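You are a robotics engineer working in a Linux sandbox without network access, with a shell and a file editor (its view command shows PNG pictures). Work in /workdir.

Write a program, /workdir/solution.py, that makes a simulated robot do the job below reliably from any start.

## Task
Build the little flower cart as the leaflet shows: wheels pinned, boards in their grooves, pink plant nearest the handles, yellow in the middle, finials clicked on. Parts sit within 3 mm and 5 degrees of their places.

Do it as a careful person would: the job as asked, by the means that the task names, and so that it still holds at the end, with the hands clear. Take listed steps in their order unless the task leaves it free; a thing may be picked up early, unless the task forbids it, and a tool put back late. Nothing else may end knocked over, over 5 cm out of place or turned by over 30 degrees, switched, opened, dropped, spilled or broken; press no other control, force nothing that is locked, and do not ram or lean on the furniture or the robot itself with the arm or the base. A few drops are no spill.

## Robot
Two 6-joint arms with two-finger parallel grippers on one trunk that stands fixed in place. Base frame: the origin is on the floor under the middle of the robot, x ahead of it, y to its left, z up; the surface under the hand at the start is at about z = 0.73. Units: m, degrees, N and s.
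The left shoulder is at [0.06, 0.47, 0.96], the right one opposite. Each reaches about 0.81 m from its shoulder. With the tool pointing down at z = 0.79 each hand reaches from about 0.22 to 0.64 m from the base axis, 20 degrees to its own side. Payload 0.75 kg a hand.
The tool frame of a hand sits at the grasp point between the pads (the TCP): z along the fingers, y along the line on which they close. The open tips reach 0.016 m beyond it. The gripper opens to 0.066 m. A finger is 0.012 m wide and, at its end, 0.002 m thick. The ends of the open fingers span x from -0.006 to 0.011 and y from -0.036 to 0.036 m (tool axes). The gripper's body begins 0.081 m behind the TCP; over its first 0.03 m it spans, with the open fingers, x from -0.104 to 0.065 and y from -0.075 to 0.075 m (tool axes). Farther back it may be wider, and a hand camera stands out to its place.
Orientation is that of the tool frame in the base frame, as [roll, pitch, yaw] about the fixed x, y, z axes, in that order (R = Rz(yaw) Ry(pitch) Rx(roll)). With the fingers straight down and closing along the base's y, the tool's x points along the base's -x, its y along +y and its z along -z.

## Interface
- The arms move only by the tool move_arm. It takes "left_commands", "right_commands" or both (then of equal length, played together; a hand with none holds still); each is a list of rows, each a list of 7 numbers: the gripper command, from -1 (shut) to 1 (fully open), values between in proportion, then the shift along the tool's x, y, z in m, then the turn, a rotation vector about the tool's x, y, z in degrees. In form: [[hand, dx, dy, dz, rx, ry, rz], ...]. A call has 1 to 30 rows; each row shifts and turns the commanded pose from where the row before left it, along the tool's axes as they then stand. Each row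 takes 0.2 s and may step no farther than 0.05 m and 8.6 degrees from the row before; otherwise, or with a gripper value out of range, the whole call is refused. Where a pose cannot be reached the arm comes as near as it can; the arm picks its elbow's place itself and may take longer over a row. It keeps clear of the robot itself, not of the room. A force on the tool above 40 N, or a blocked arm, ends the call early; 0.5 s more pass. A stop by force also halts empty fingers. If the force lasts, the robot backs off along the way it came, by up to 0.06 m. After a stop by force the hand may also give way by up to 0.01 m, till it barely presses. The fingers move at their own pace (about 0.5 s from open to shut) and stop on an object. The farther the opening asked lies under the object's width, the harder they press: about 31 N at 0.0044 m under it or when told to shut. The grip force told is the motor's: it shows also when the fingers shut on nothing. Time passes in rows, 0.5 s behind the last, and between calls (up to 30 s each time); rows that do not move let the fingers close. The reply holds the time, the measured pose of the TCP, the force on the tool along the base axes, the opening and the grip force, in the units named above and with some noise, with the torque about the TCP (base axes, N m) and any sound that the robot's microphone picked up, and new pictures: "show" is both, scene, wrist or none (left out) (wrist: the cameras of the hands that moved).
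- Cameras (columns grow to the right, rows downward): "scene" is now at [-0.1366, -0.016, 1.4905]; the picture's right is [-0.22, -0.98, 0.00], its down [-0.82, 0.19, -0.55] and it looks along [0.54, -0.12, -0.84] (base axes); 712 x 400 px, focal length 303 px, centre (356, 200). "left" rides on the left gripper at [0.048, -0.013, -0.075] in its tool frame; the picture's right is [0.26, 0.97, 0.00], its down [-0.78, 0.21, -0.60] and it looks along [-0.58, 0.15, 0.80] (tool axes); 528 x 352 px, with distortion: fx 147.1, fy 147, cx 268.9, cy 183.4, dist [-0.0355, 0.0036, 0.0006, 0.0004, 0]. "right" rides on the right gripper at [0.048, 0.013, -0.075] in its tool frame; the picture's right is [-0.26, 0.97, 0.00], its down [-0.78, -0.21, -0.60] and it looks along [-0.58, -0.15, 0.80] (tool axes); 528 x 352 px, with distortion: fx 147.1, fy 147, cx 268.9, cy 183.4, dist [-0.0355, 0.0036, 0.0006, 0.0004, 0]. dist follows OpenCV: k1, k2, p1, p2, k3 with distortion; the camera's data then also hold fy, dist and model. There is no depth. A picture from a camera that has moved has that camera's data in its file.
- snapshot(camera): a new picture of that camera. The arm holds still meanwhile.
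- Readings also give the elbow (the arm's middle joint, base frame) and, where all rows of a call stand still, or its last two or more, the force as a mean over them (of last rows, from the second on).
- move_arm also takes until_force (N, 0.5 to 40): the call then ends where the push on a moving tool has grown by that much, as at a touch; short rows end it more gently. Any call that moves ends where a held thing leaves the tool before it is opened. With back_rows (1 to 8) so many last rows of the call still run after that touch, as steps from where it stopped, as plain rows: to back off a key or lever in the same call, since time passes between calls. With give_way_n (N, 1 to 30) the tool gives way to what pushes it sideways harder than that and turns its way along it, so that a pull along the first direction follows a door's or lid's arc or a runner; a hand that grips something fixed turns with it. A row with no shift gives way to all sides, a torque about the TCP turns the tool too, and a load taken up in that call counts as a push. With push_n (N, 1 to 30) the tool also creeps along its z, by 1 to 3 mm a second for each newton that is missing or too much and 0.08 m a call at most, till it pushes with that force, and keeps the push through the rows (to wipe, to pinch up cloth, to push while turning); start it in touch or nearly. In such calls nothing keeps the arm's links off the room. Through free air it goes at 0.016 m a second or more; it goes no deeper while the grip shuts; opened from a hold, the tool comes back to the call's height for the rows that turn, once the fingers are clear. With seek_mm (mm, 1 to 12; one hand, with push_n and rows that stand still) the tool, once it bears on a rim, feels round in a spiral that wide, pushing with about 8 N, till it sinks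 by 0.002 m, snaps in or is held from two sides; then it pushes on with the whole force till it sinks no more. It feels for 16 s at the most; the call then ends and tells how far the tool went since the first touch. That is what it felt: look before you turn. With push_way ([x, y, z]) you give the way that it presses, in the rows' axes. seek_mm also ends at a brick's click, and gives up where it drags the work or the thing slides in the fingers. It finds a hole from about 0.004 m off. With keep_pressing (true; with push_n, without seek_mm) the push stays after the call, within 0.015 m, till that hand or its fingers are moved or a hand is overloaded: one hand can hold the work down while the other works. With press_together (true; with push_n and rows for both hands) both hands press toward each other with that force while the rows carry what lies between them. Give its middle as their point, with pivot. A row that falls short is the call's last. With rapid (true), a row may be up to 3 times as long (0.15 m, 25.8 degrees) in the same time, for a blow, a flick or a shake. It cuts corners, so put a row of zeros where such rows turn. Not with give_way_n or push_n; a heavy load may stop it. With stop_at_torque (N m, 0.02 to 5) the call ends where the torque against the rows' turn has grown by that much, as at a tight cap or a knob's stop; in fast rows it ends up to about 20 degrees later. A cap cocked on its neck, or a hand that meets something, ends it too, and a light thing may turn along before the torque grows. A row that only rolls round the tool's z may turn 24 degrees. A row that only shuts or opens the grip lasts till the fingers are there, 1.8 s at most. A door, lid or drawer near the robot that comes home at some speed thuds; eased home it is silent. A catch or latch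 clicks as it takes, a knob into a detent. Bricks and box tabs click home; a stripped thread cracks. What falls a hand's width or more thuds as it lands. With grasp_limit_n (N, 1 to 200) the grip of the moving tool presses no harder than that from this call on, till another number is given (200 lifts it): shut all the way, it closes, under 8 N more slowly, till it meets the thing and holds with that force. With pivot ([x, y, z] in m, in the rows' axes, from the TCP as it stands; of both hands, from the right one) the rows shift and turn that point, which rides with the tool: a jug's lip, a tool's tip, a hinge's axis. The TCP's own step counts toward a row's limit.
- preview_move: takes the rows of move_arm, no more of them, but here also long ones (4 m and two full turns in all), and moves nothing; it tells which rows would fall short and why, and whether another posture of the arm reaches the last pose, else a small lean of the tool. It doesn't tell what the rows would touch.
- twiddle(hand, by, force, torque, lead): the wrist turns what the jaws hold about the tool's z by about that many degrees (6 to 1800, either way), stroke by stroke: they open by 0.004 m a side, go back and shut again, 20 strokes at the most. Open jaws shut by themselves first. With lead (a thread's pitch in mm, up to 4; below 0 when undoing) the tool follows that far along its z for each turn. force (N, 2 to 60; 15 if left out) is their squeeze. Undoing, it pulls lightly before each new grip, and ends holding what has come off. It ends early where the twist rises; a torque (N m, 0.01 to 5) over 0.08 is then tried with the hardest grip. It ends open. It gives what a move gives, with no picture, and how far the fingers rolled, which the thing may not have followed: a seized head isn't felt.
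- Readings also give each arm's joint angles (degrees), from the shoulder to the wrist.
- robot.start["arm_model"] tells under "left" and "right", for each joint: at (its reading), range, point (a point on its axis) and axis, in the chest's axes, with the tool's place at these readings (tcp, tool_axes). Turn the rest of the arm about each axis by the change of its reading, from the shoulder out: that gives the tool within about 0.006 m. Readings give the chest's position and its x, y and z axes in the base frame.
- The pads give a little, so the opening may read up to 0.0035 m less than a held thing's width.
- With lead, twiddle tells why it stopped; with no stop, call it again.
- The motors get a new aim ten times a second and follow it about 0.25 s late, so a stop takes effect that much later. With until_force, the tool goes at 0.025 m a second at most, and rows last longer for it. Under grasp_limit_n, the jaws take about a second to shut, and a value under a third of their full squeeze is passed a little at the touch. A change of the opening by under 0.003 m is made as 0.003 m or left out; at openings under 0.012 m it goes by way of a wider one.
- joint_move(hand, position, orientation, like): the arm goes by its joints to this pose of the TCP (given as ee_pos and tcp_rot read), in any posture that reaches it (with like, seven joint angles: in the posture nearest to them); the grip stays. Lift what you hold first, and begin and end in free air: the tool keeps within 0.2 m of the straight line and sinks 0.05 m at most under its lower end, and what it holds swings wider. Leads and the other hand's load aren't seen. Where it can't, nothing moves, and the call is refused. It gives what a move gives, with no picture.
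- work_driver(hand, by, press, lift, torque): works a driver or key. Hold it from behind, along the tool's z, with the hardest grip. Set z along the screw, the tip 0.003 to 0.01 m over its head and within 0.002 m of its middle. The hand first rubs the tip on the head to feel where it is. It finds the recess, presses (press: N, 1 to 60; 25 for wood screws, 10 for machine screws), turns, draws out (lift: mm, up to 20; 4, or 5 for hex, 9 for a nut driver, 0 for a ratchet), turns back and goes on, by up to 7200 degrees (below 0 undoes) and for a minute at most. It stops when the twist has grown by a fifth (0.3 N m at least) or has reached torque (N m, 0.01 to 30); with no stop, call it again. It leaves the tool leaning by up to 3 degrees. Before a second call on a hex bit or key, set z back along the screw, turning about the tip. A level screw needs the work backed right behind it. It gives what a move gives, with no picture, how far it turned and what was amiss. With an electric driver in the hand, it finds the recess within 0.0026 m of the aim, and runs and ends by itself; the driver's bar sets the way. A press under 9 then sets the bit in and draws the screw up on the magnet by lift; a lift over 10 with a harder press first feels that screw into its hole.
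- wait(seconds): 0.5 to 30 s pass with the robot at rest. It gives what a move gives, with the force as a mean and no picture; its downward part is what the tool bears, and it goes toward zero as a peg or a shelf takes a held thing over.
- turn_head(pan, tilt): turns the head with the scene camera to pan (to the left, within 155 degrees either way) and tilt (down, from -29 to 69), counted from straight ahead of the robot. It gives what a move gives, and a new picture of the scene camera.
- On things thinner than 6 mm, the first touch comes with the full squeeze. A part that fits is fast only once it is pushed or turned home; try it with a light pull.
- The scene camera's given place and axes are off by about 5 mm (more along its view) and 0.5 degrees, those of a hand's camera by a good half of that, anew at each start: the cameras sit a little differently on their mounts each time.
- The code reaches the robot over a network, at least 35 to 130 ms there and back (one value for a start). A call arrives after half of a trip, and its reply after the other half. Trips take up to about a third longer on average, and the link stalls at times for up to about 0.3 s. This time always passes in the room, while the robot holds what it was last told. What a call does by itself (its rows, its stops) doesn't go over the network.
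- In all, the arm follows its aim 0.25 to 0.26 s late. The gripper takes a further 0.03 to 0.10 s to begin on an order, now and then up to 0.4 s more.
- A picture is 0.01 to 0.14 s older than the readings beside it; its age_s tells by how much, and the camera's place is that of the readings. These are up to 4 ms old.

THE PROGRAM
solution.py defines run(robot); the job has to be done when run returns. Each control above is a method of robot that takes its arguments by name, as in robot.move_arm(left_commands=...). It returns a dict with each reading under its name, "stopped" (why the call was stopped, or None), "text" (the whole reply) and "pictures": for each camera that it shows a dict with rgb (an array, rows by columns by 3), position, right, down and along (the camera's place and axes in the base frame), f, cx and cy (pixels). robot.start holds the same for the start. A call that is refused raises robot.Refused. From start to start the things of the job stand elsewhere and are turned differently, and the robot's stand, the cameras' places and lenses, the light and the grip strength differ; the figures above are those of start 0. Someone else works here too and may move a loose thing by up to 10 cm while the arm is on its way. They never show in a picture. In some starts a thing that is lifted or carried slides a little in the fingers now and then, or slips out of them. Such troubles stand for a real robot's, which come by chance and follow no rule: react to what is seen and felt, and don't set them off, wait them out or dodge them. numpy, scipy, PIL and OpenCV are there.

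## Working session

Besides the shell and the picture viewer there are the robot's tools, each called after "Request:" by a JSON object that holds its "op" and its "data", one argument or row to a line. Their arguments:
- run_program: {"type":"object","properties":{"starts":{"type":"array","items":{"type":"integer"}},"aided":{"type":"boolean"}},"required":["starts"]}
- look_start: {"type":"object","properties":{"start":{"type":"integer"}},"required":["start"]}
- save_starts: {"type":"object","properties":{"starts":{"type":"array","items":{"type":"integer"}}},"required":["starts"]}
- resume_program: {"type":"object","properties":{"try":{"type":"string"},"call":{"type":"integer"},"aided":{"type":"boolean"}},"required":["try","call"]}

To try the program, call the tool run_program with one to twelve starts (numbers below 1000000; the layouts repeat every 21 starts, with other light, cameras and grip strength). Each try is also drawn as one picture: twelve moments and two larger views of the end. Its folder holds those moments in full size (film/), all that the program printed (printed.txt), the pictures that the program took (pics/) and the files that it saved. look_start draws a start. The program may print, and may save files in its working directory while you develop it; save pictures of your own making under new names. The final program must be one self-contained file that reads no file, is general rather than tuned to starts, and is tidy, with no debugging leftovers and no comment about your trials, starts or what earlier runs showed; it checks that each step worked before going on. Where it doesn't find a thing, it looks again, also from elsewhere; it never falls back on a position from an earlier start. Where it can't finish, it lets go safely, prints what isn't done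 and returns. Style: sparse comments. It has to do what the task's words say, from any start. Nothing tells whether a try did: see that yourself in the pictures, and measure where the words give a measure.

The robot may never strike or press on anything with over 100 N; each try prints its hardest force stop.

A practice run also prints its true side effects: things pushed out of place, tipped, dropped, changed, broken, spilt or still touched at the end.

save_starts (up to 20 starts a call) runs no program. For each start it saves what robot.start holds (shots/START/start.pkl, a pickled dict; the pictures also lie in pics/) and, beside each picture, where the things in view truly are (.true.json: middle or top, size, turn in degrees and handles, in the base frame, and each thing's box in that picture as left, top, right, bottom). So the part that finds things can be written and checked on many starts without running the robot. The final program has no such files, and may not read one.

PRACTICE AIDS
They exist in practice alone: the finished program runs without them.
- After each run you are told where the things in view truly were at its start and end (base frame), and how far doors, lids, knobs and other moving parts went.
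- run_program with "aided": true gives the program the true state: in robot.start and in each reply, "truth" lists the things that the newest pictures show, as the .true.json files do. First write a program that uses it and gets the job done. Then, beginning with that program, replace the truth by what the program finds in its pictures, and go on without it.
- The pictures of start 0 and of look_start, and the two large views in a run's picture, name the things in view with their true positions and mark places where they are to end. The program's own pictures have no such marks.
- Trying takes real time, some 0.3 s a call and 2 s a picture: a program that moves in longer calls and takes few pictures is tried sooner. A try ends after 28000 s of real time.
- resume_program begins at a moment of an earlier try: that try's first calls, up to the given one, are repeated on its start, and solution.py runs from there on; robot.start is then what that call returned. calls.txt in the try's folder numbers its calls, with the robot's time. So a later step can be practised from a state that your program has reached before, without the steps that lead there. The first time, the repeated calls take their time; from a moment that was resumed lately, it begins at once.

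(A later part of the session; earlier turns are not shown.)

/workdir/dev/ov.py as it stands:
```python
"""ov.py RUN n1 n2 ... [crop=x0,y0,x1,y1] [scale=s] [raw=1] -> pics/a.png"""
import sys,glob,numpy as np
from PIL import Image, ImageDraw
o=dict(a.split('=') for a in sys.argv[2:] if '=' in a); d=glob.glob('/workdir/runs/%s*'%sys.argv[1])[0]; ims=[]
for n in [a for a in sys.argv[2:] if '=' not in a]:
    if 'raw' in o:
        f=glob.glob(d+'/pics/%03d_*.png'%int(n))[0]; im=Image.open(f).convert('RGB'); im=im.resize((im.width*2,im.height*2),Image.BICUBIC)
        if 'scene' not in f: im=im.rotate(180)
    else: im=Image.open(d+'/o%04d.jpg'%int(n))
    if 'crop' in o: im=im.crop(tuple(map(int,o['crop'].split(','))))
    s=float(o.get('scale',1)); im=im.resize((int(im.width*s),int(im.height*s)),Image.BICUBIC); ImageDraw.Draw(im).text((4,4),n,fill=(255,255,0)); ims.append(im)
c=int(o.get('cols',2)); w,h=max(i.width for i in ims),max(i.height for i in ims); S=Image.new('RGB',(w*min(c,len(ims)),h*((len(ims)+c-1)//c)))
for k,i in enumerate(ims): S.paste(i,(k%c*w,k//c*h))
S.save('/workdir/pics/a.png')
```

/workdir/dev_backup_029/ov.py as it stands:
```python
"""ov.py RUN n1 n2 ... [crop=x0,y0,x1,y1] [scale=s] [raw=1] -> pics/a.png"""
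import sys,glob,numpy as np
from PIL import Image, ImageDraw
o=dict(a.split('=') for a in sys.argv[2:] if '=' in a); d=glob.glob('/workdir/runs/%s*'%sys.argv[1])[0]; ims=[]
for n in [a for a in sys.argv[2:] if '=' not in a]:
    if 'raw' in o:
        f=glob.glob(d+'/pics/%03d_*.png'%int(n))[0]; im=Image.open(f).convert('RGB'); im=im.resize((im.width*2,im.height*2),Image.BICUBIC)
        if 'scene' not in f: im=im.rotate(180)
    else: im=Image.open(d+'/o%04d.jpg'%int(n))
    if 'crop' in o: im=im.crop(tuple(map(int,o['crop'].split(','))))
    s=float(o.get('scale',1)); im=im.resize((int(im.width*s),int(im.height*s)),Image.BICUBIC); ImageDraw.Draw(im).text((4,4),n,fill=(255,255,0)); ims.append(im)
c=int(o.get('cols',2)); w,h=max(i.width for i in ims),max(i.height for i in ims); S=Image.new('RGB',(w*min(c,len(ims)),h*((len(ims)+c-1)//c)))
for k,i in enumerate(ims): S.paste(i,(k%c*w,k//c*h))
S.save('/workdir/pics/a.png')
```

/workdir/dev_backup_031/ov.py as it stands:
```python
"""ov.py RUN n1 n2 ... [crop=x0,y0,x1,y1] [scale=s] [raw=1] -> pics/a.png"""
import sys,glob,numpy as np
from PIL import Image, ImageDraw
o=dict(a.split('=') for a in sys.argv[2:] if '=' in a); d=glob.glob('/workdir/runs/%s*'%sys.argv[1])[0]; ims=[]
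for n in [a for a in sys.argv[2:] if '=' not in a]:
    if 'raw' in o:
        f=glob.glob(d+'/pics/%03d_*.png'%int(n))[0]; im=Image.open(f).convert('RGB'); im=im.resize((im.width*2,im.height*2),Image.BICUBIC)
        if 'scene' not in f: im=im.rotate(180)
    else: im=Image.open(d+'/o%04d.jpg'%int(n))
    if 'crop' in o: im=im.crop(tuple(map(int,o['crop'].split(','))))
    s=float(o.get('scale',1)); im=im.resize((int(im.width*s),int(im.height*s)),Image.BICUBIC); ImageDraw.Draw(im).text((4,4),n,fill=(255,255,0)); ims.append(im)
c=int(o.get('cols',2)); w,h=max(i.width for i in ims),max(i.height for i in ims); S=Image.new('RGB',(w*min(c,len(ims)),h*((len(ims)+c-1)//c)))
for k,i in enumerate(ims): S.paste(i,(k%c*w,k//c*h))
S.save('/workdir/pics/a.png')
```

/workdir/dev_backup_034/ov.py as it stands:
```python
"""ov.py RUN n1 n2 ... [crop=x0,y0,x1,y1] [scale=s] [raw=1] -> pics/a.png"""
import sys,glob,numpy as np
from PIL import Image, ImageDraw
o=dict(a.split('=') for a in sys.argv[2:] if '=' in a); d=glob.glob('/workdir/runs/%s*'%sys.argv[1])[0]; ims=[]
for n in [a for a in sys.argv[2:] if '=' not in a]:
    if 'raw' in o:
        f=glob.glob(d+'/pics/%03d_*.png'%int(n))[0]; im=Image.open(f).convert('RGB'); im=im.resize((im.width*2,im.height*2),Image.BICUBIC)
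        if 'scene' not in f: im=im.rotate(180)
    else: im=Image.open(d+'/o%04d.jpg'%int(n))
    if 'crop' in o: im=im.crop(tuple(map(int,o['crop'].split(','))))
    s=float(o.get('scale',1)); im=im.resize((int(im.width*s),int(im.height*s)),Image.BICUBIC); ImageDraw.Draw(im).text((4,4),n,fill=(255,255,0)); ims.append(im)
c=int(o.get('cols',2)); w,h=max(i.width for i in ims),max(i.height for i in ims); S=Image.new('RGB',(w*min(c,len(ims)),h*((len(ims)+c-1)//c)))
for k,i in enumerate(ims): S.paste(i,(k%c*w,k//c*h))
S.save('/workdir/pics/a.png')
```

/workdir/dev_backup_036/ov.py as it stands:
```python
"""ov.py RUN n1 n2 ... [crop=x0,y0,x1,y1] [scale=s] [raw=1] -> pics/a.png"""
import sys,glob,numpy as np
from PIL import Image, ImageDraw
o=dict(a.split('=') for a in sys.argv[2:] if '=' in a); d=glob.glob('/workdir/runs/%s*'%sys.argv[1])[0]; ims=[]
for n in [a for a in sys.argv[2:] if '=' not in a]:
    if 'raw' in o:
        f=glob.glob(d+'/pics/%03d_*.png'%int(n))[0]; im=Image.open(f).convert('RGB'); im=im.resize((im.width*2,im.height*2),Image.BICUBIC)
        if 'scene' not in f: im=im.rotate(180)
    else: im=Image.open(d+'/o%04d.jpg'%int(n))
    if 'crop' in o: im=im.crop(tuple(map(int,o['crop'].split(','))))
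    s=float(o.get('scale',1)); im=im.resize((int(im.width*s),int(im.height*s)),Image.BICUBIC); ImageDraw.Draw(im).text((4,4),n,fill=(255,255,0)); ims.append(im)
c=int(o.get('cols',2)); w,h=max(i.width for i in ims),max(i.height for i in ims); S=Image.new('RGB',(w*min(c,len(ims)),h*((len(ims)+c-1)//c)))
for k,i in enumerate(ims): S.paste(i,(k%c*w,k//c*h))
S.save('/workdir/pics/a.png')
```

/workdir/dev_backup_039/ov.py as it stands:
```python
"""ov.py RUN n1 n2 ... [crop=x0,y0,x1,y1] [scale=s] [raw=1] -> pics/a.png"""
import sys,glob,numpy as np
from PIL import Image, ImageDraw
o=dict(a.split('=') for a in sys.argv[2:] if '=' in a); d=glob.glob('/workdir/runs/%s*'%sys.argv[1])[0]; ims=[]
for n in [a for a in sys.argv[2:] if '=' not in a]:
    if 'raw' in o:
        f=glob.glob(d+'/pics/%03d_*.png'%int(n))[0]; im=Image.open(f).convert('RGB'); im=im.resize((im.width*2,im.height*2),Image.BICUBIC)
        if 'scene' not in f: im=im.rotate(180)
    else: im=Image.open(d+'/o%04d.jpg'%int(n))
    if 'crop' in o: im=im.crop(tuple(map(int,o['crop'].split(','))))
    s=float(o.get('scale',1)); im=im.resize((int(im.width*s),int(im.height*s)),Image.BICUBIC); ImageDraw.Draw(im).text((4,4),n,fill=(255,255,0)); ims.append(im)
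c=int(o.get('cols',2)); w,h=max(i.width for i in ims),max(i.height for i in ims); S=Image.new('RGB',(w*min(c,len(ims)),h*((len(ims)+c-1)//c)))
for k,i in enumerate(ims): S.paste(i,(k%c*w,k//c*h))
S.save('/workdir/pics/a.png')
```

```bash
cd /workdir && cat dev/sm.py | head -30; python dev/sm.py 039 2>&1 | cut -c1-260; grep -n "RECOVER\|TRUTH\|STOP\|tipped\|EXC\|SITS" runs/039_start61/log.txt | cut -c1-160
```

```text
"""sm.py RUN : compact summary"""
import sys,glob,re
for pat in sys.argv[1:]:
  for d in sorted(glob.glob(f'/workdir/runs/{pat}*')):
    try: L=open(d+'/log.txt').read().split('\n')
    except OSError: continue
    out=last=''
    for l in L:
        m=re.match(r'#(\d+) \S+ (\S+) ?(.*)',l)
        if not m: continue
        n,k,r=m.groups()
        if k=='STEP': out+=' |%s@%s'%(r.split()[0],n)
        elif k=='TAKE': x=re.match(r'(.*) (left|right) cost (\S+) .* tilt (\d+) (\d+)',r); out+=' %s:%s%s'%(x[1][:4],x[2][0],x[3])
        elif k=='touch': out+='.'
        elif k=='watch': out+='w' if r[0]=='2' else '-'
        elif k=='tipped': out+='t'
        elif k=='SOUND': out+='<%s>'%r[9:-2]
        elif k=='TRUTH' and (int(n)<45 or 'leaflet' in r) or k=='STOP' and 'left the tool' in r: pass
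        elif k=='END': out+=' END%s@%s'%(r.split()[0],n)
        elif k in('RECOVER','STOP','TRUTH','Traceback','NOTE'):
            r=r.replace('the held thing left the tool; the commanded pose is now the measured one','SLIP')
            out+=' *' if r==last else '\n   %s@%s %s'%(k[:3],n,r[:80])+' ::'; last=r
        elif k=='find' and 'False' in r: out+='?'
        elif k=='RELEASED':
            v=max(abs(float(x)) for x in re.findall(r'-?\d+\.\d*',r.split(']]')[0]))
            if v>1.2: out+='(%.1f)'%v
    print(d.split('/')[-1],re.sub(r'\n  \n','\n',out).rstrip())
039_start47  |0@0 |1@51 pink:l0.4 purp:r1.2
   TRU@102 cart chassis [561.,173.,777.] -84.0 ::?? linc:r0.6? chas:l0.2 |2@240 whee:r1.6... |3@316 whee:r2.2 whee:r0.5... |4@405 linc:r4.0w.. |5@485 linc:r1.1 linc:r4.9w.. |6@617 tail:l0.7w.... |7@731 side:l0.2w.... |8@856 side:l0.2w.... |9@963 pink:l0.5w.. |
   TRU@1483 drip pan [450.,-827.,736.] -90.0 :: fini:l5.1 fini:l1.6w.. |17@1585<snap><snap> |18@1643 whee:r1.8 END19@1693
039_start49  |0@0 |1@40 pink:l0.4 purp:r0.4 chas:l0.4 |2@179 whee:r0.3w... |3@262 whee:r0.7w... |4@341 linc:r0.4w.. |5@417 linc:r3.5w.. |6@492 tail:l0.7w.... |7@590 side:l0.3w.... |8@714 side:l0.3w..... |9@872 pink:l0.5w.. |10@940 yell:r0.4w.. |11@1009 purp:r0
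039_start52  |0@0 |1@42 pink:l0.5 fini:l0.1 chas:l1.1 |2@184 whee:r0.2...(1.3) |3@245 whee:r1.1w... |4@322 linc:r0.6w.. |5@391 linc:r3.3w.. |6@468 tail:l0.6w.... |7@575 side:l0.2w.... |8@681 side:l0.2w.... |9@800 pink:l0.4w.. |10@877 yell:r0.3w..(1.4) |11@954 
039_start53  |0@0
   TRU@48 yellow potted plant [304.,-114.,766.] 128.0 :: |1@48 pink:r0.4 yell:r0.4 chas:l0.6 |2@191 whee:r0.2w... |3@272 whee:r0.5w.... |4@358 linc:r0.9wt... |5@484 linc:r0.4 linc:r4.8w.. |6@594 tail:l0.7w.... |7@696 side:l0.1w..... |8@873 side:l0.2w.... |9@99
039_start54  |0@0? |1@49 chas:l0.7 |2@115 whee:r0.2w... |3@205 whee:r1.1w... |4@286 linc:r0.7w.. |5@368 linc:r3.7 linc:r6.2w.. |6@497 tail:l0.2w.... |7@631 side:l0.1w.... |8@756 side:l0.2w.... |9@876 pink:r0.3w.. |10@952 yell:r0.4w.. |11@1024 purp:r0.2w.. |12@
039_start55  |0@0 |1@49 pink:r0.5 fini:l0.0 chas:l0.6 |2@184 whee:r0.2w... |3@271 whee:r0.2w... |4@349 linc:r0.9w.. |5@428
039_start56  |0@0 |1@48 pink:r0.4 purp:r0.4 fini:l0.0 chas:l1.1 |2@217 whee:r0.2w... |3@305 whee:r0.2w... |4@387
039_start59  |0@0? |1@50 pink:r0.6 chas:l1.1 |2@146 whee:r0.2w... |3@227 whee:r0.5w... |4@306 linc:r0.5w.. |5@377 linc:r3.5w.. |6@464 tail:l0.4w.... |7@575 side:l0.1w.... |8@720 side:l0.2w..... |9@845 pink:r0.4w..(2.0) |10@933 yell:r0.3w.. |11@1010 purp:r0.2w.
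039_start61  |0@0??? |1@73 purp:r0.5 chas:l0.1 chas:r0.3 |2@222 whee:r0.2w...(1.3) |3@299 whee:r0.5w... |4@373 linc:r3.3 linc:r5.6w.. linc:r0.7wt.
   TRU@575 cart wheel [399.,-38.,783.] -91.0 ::
   REC@583 the cart is not where it was ::w.. |5@668 whee:r0.5 whee:r0.2 linc:r6.0w.. |6@797 tail:l0.7w.... |7@920 side:l0.2w.... |8@1035 side:l0.2w.... |9@1139 pink:r0.4w.(1.3) |10@1206 yell:r0.4w.. |11@1274 purp:r0.4w.. |12@1354 pole:r0.9w.. |13@1437 pole:r0
039_start64  |0@0 |1@39 pink:r0.4 chas:l1.1 |2@135 whee:r0.2... |3@199 whee:r1.2w... |4@281 linc:r0.6w.. |5@358 linc:r4.5w.. |6@442 tail:l0.7w.... |7@563 side:l0.2w.... |8@677 side:l0.3w.... |9@815 pink:r0.4w.(1.5) |10@889 yell:r0.5w.. |11@965 purp:r0.4w.. |12
039_start66  |0@0 |1@49 pink:r0.4 chas:l0.1 chas:r0.3 |2@199 pole:r0.2 whee:r2.0... |3@286 linc:r1.4 whee:r4.3
   REC@341 right arm: stopped (right hand): SLIP ::
   TRU@351 canopy pole [608.,-208.,813.] -93.0 ::
   TRU@351 cart wheel [674.,-99.,782.] -93.0 ::
   TRU@351 canopy pole [667.,-211.,813.] -91.0 :: whee:r2.4 whee:r1.3... |4@445
039_start71  |0@0 |1@42 chas:l0.2 chas:r0.3 |2@144 whee:r0.6w... |3@218 whee:r1.3 whee:r1.3w... |4@321 linc:r0.5w.. |5@413 linc:r4.1w.. |6@497 tail:l0.7w.... |7@633 side:l0.2w.... |8@760 side:l0.3w.... |9@860 pink:r0.2w..(1.8) |10@935 yell:r0.2w.. |11@1003 pur
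   TRU@1282 striped canopy [651.,128.,754.] -78.0 :: cano:l1.9w.. |15@1347 fini:l1.7w.(2.3) |16@1412 fini:l1.7w.. |17@1476<snap><snap> |18@1535 END19@1561
2:#10 21s TRUTH side board [473.,359.,755.] -99.0
3:#10 21s TRUTH cart wheel [608.,-214.,782.] -93.0
4:#10 21s TRUTH canopy pole [601.,-324.,813.] -93.0
5:#10 21s TRUTH ball finial [722.,381.,739.] 152.0
19:#36 95s TRUTH linch pin [696.,-262.,736.] -40.0
25:#50 134s TRUTH leaflet [829.,-5.,863.] -90.0
32:#60 160s SITS linch pin False
34:#64 167s SITS linch pin False
154:#570 870s tipped [350.8 1.4 730.5 | 1.1 0.0 -90.4]
157:#575 876s TRUTH cart wheel [399.,-38.,783.] -91.0
160:#583 888s RECOVER the cart is not where it was
```

```bash
cd /workdir && sed -n 140,200p runs/039_start61/log.txt | cut -c1-260; python dev/ov.py 039_start61 570 575 577 scale=0.7 2>&1 | tail -1; ls runs/039_start61/o05[6-9]*
```

```text
  @495 scene: (wheel 0.75) (board 0.65) (canopy 0.60) (chassi 0.67) (pink 0.63) (yellow 0.48) (purple 0.54) (finial 0.26) (finial 0.26) (linch 0.17)
#495 762s TAKE linch pin right cost 0.7 g8 skew 0 [432.5 -39.2 775.1 | 0.1 -0.0 129.6] tilt 0 0
  @501 right: f0.96 boardR 0.87/8~1.0 chassi 0.84/334~0.7 pink 0.67/52~1.1 yellow 0.62/15~1.2 !wheel 0.42/90~0.5 ; {no 0.26>0.48} !linch 0.26/20~0.2 ; (linch 0.49)
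#508 787s gap 10.6
  @505 right: f0.97 chassi 0.76/285~0.2 pink 0.62/42~0.2 yellow 0.90/9~0.2 wheel 0.57/102~0.2 ; {no 0.48>0.58} linch 0.48/21~0.3 ; (linch 0.58)
#523 820s watch 2 182
  @520 right: chassi 0.75/457~0.7 purple 0.78/73~0.6 !wheel 0.43/96~0.4 ; {no 0.49>0.63} linch 0.49/27~0.4 ;
  @525 right: chassi 0.72/427~0.2 !wheel 0.00/0~0.3 wheel 0.46/96~0.2 ; {no 0.53>0.70} linch 0.53/27~0.2 ;
  @527 left: chassi 0.68/391~0.2 wheel 0.53/31~0.3 wheel 0.72/67~0.2 ; {BOLD 0.35>0.80} linch 0.80/18~1.2 ;
#527 824s measure [[2.5,-2.7,7.9]] doubt 2.38
  @530 right: chassi 0.71/416~0.3 !wheel 0.00/0~0.3 wheel 0.46/105~0.4 ; {BOLD 0.16>0.73} linch 0.73/25~1.0 ;
  @532 left: chassi 0.69/387~0.3 wheel 0.43/32~0.2 wheel 0.65/67~0.2 ; {no 0.14>0.85} !linch 0.14/16~0.6 ;
#532 828s measure [[0.4,-2.,1.3]] doubt 1.98
  @568 right: {no 0.57>0.57} chassi 0.60/397~1.2 !wheel 0.00/0~2.4 !wheel 0.46/96~1.7 ; {no 0.66>0.68} linch 0.66/24~0.3 ;
#570 870s tipped [350.8 1.4 730.5 | 1.1 0.0 -90.4]
  @570 left: {no 0.45>0.51} chassi 0.43/475~0.6 wheel 0.45/31~0.8 wheel 0.59/67~0.4 ; {no 0.18>0.56} !linch 0.18/14~0.2 ;
#570 870s touch [[-0.9,0.6,-3.3]] 
#575 876s TRUTH cart wheel [399.,-38.,783.] -91.0
  @575 right: {no 0.23>0.19} !chassi 0.23/428~5.4 !wheel 0.00/0~5.9 !wheel 0.23/104~6.4 ; {no 0.17>0.33} !linch 0.17/26~0.1 ;
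  @577 left: {no 0.24>0.24} !chassi 0.19/380~5.5 !wheel 0.36/27~6.2 !wheel 0.53/66~6.4 ; !linch 0.00/9~0.0 ;
#583 888s RECOVER the cart is not where it was
  @592 scene: (wheel 0.69) (board 0.65) (canopy 0.58) (chassi 0.43) (pink 0.61) (yellow 0.49) (purple 0.53) (finial 0.27) (finial 0.22) (linch 0.18)
  @593 scene: (wheel 0.69) (board 0.65) (canopy 0.59) (chassi 0.43) (pink 0.62) (yellow 0.49) (purple 0.53) (finial 0.27) (finial 0.23) (linch 0.17)
  @598 left: f0.97 {BOLD 0.53>0.87} wheelR 0.96/106~1.0 canopy 0.98/173~1.1 chassi 0.83/385~5.2 pink 0.92/20~1.3 yellow 0.68/6~1.5 wheel 0.87/34~3.5 pole 0.77/14~1.3 wheel 0.59/56~5.4 pole 0.77/14~1.2 ; (chassi 0.63) <chassi [103.7, 53.9]> chassi 0.82/385~0.0 
#606 967s watch 2 212
  @603 right: chassi 0.74/516~1.4 purple 0.73/72~0.7 wheel 0.62/80~1.6 ; {no 0.42>0.55} linch 0.42/27~0.5 ;
  @608 right: chassi 0.76/524~0.2 !wheel 0.00/0~0.1 wheel 0.53/83~0.3 ; {no 0.43>0.53} linch 0.43/27~0.2 ;
  @610 left: chassi 0.85/533~1.7 wheel 0.68/20~1.8 wheel 0.71/37~1.7 ; {no 0.10>0.02} !linch 0.10/11~0.0 ;
#610 970s measure [[-2.8,0.8,12.2]] doubt 2.65
  @614 right: chassi 0.72/455~0.3 !wheel 0.00/0~0.2 wheel 0.41/96~0.2 ; {no 0.43>0.51} linch 0.43/26~0.1 ;
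  @616 left: chassi 0.85/536~0.3 wheel 0.81/20~0.3 wheel 0.64/38~0.3 ; !linch 0.01/9~0.1 ;
#616 976s measure [[-0.,-0.3,3.7]] doubt 2.60
  @645 right: {no 0.65>0.65} chassi 0.69/421~0.3 !wheel 0.00/0~0.3 !wheel 0.44/96~0.2 ; {no 0.38>0.36} !linch 0.38/25~0.1 ;
  @647 left: chassi 0.87/533~0.4 wheel 0.74/20~0.4 wheel 0.46/38~0.5 ; !linch 0.09/8~0.1 ;
#647 1009s touch [[0.7,-0.4,-4.9]] 
  @653 right: {no 0.62>0.62} chassi 0.66/418~0.4 !wheel 0.00/0~0.4 !wheel 0.43/125~0.6 ; {no 0.45>0.35} linch 0.45/22~0.2 ;
  @655 left: chassi 0.86/508~0.3 wheel 0.82/20~0.4 wheel 0.46/37~0.3 ; !linch 0.00/6~0.2 ;
#655 1018s touch [[0.9,0.1,-18.9]] 
  @663 right: f0.91 chassi 0.76/394~0.3 purple 0.76/67~0.6 wheel 0.68/69~0.3 ; {no 0.25>0.53} !linch 0.25/17~0.2 ; (linch 0.21)
  @665 left: f0.97 wheelR 0.93/116~0.5 chassi 0.85/531~0.3 pink 0.82/22~0.6 yellow 0.45/8~0.5 purple 0.92/22~0.2 wheel 0.81/20~0.4 pole 0.89/18~0.6 wheel 0.75/36~0.3 pole 0.92/13~0.6 ; linch 1.00/24~0.1 ; (linch 0.60)
#668 1040s RELEASED linch pin [[0.9,0.1,0.1]] [40.0 -80.9 45.0 | 0.0 0.1 -90.0]
#668 1040s STEP 5 cpu 166
  @669 scene: (wheel 0.73) (board 0.65) (canopy 0.61) (chassi 0.49) (pink 0.61) (yellow 0.53) (purple 0.21) (finial 0.26) (finial 0.25) (linch 0.16)
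#669 1040s TAKE wheel rack right cost 0.5 g7 skew 0 [586.6 -257.3 730.0 | 0.0 0.0 -94.7] tilt 0 0
  @675 right: f0.98 wheelR 0.81/249~0.6 boardR 0.80/36~0.8 canopy 0.87/183~0.9 side 0.91/13~0.8 side 0.67/16~0.8 tail 0.83/9~0.7 ; (wheel 0.82)
  @681 right: f0.94 wheelR 0.77/226~0.3 boardR 0.86/38~0.9 canopy 0.92/175~0.7 side 0.79/13~0.9 side 0.88/20~0.9 tail 0.86/9~0.9 ; (wheel 0.82)
  @699 right: f1.00 wheelR 0.84/249~2.8 boardR 0.85/41~0.7 canopy 0.92/180~0.6 side 0.79/18~0.7 side 0.64/12~0.7 tail 0.79/10~0.7 ;
#699 1099s TAKE wheel rack right cost 0.2 g7 skew 0 [564.0 -258.2 730.0 | 0.0 0.0 -94.4] tilt 0 0
  @704 right: f1.00 wheelR 0.84/251~0.5 boardR 0.86/41~0.5 canopy 0.92/176~0.4 side 0.79/19~0.5 side 0.55/12~0.5 tail 0.80/10~0.5 ; (wheel 0.82)
  @708 right: f0.97 wheelR 0.78/223~0.2 boardR 0.88/42~0.2 canopy 0.91/171~0.2 side 0.75/20~0.2 side 0.61/19~0.2 tail 0.64/9~0.2 ; (wheel 0.83)
  @726 right: f0.99 wheelR 0.81/246~3.5 boardR 0.90/54~0.6 canopy 0.94/177~0.5 pink 0.60/10~0.4 side 0.65/18~0.6 side 0.62/13~0.6 tail 0.70/12~0.6 ;
#726 1149s TAKE linch pin right cost 6.0 g1 skew 0 [704.5 -261.9 735.7 | 0.5 90.0 -130.7] tilt 34 56
  @732 right: f0.94 wheelR 0.83/119~0.6 !wheel 0.20/17~0.6 ; linch 0.96/30~0.4 ; (linch 0.57)
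#740 1184s gap 10.4
  @737 right: f0.90 wheelR 0.86/114~0.2 ; linch 0.87/29~0.1 ; (linch 0.63)
#754 1219s watch 2 125
  @751 right: boardR 0.79/46~1.5 canopy 0.92/121~1.4 chassi 0.83/278~0.6 !wheel 0.29/188~0.4 wheel 0.82/10~0.8 side 0.76/12~1.5 side 0.85/12~1.5 tail 0.74/10~1.5 ; {no 0.47>0.40} linch 0.47/26~0.4 ;
  @756 right: {no 0.55>0.56} chassi 0.81/268~0.1 !wheel 0.24/186~0.1 wheel 0.83/9~0.1 ; {no 0.26>0.41} !linch 0.26/26~0.1 ;
  @758 left: chassi 0.85/453~1.5 !wheel 0.40/151~1.4 !wheel 0.39/13~1.6 ; {no 0.64>0.61} linch 0.64/21~0.4 ;
#758 1223s measure [[-0.,-3.3,9.2]] doubt 1.02
  @762 right: {no 0.53>0.53} chassi 0.78/235~0.2 !wheel 0.24/180~0.1 wheel 0.95/9~0.1 ; {no 0.33>0.34} !linch 0.33/25~0.0 ;
runs/039_start61/o0568.jpg
runs/039_start61/o0570.jpg
runs/039_start61/o0575.jpg
runs/039_start61/o0577.jpg
runs/039_start61/o0592.jpg
runs/039_start61/o0593.jpg
runs/039_start61/o0598.jpg
```

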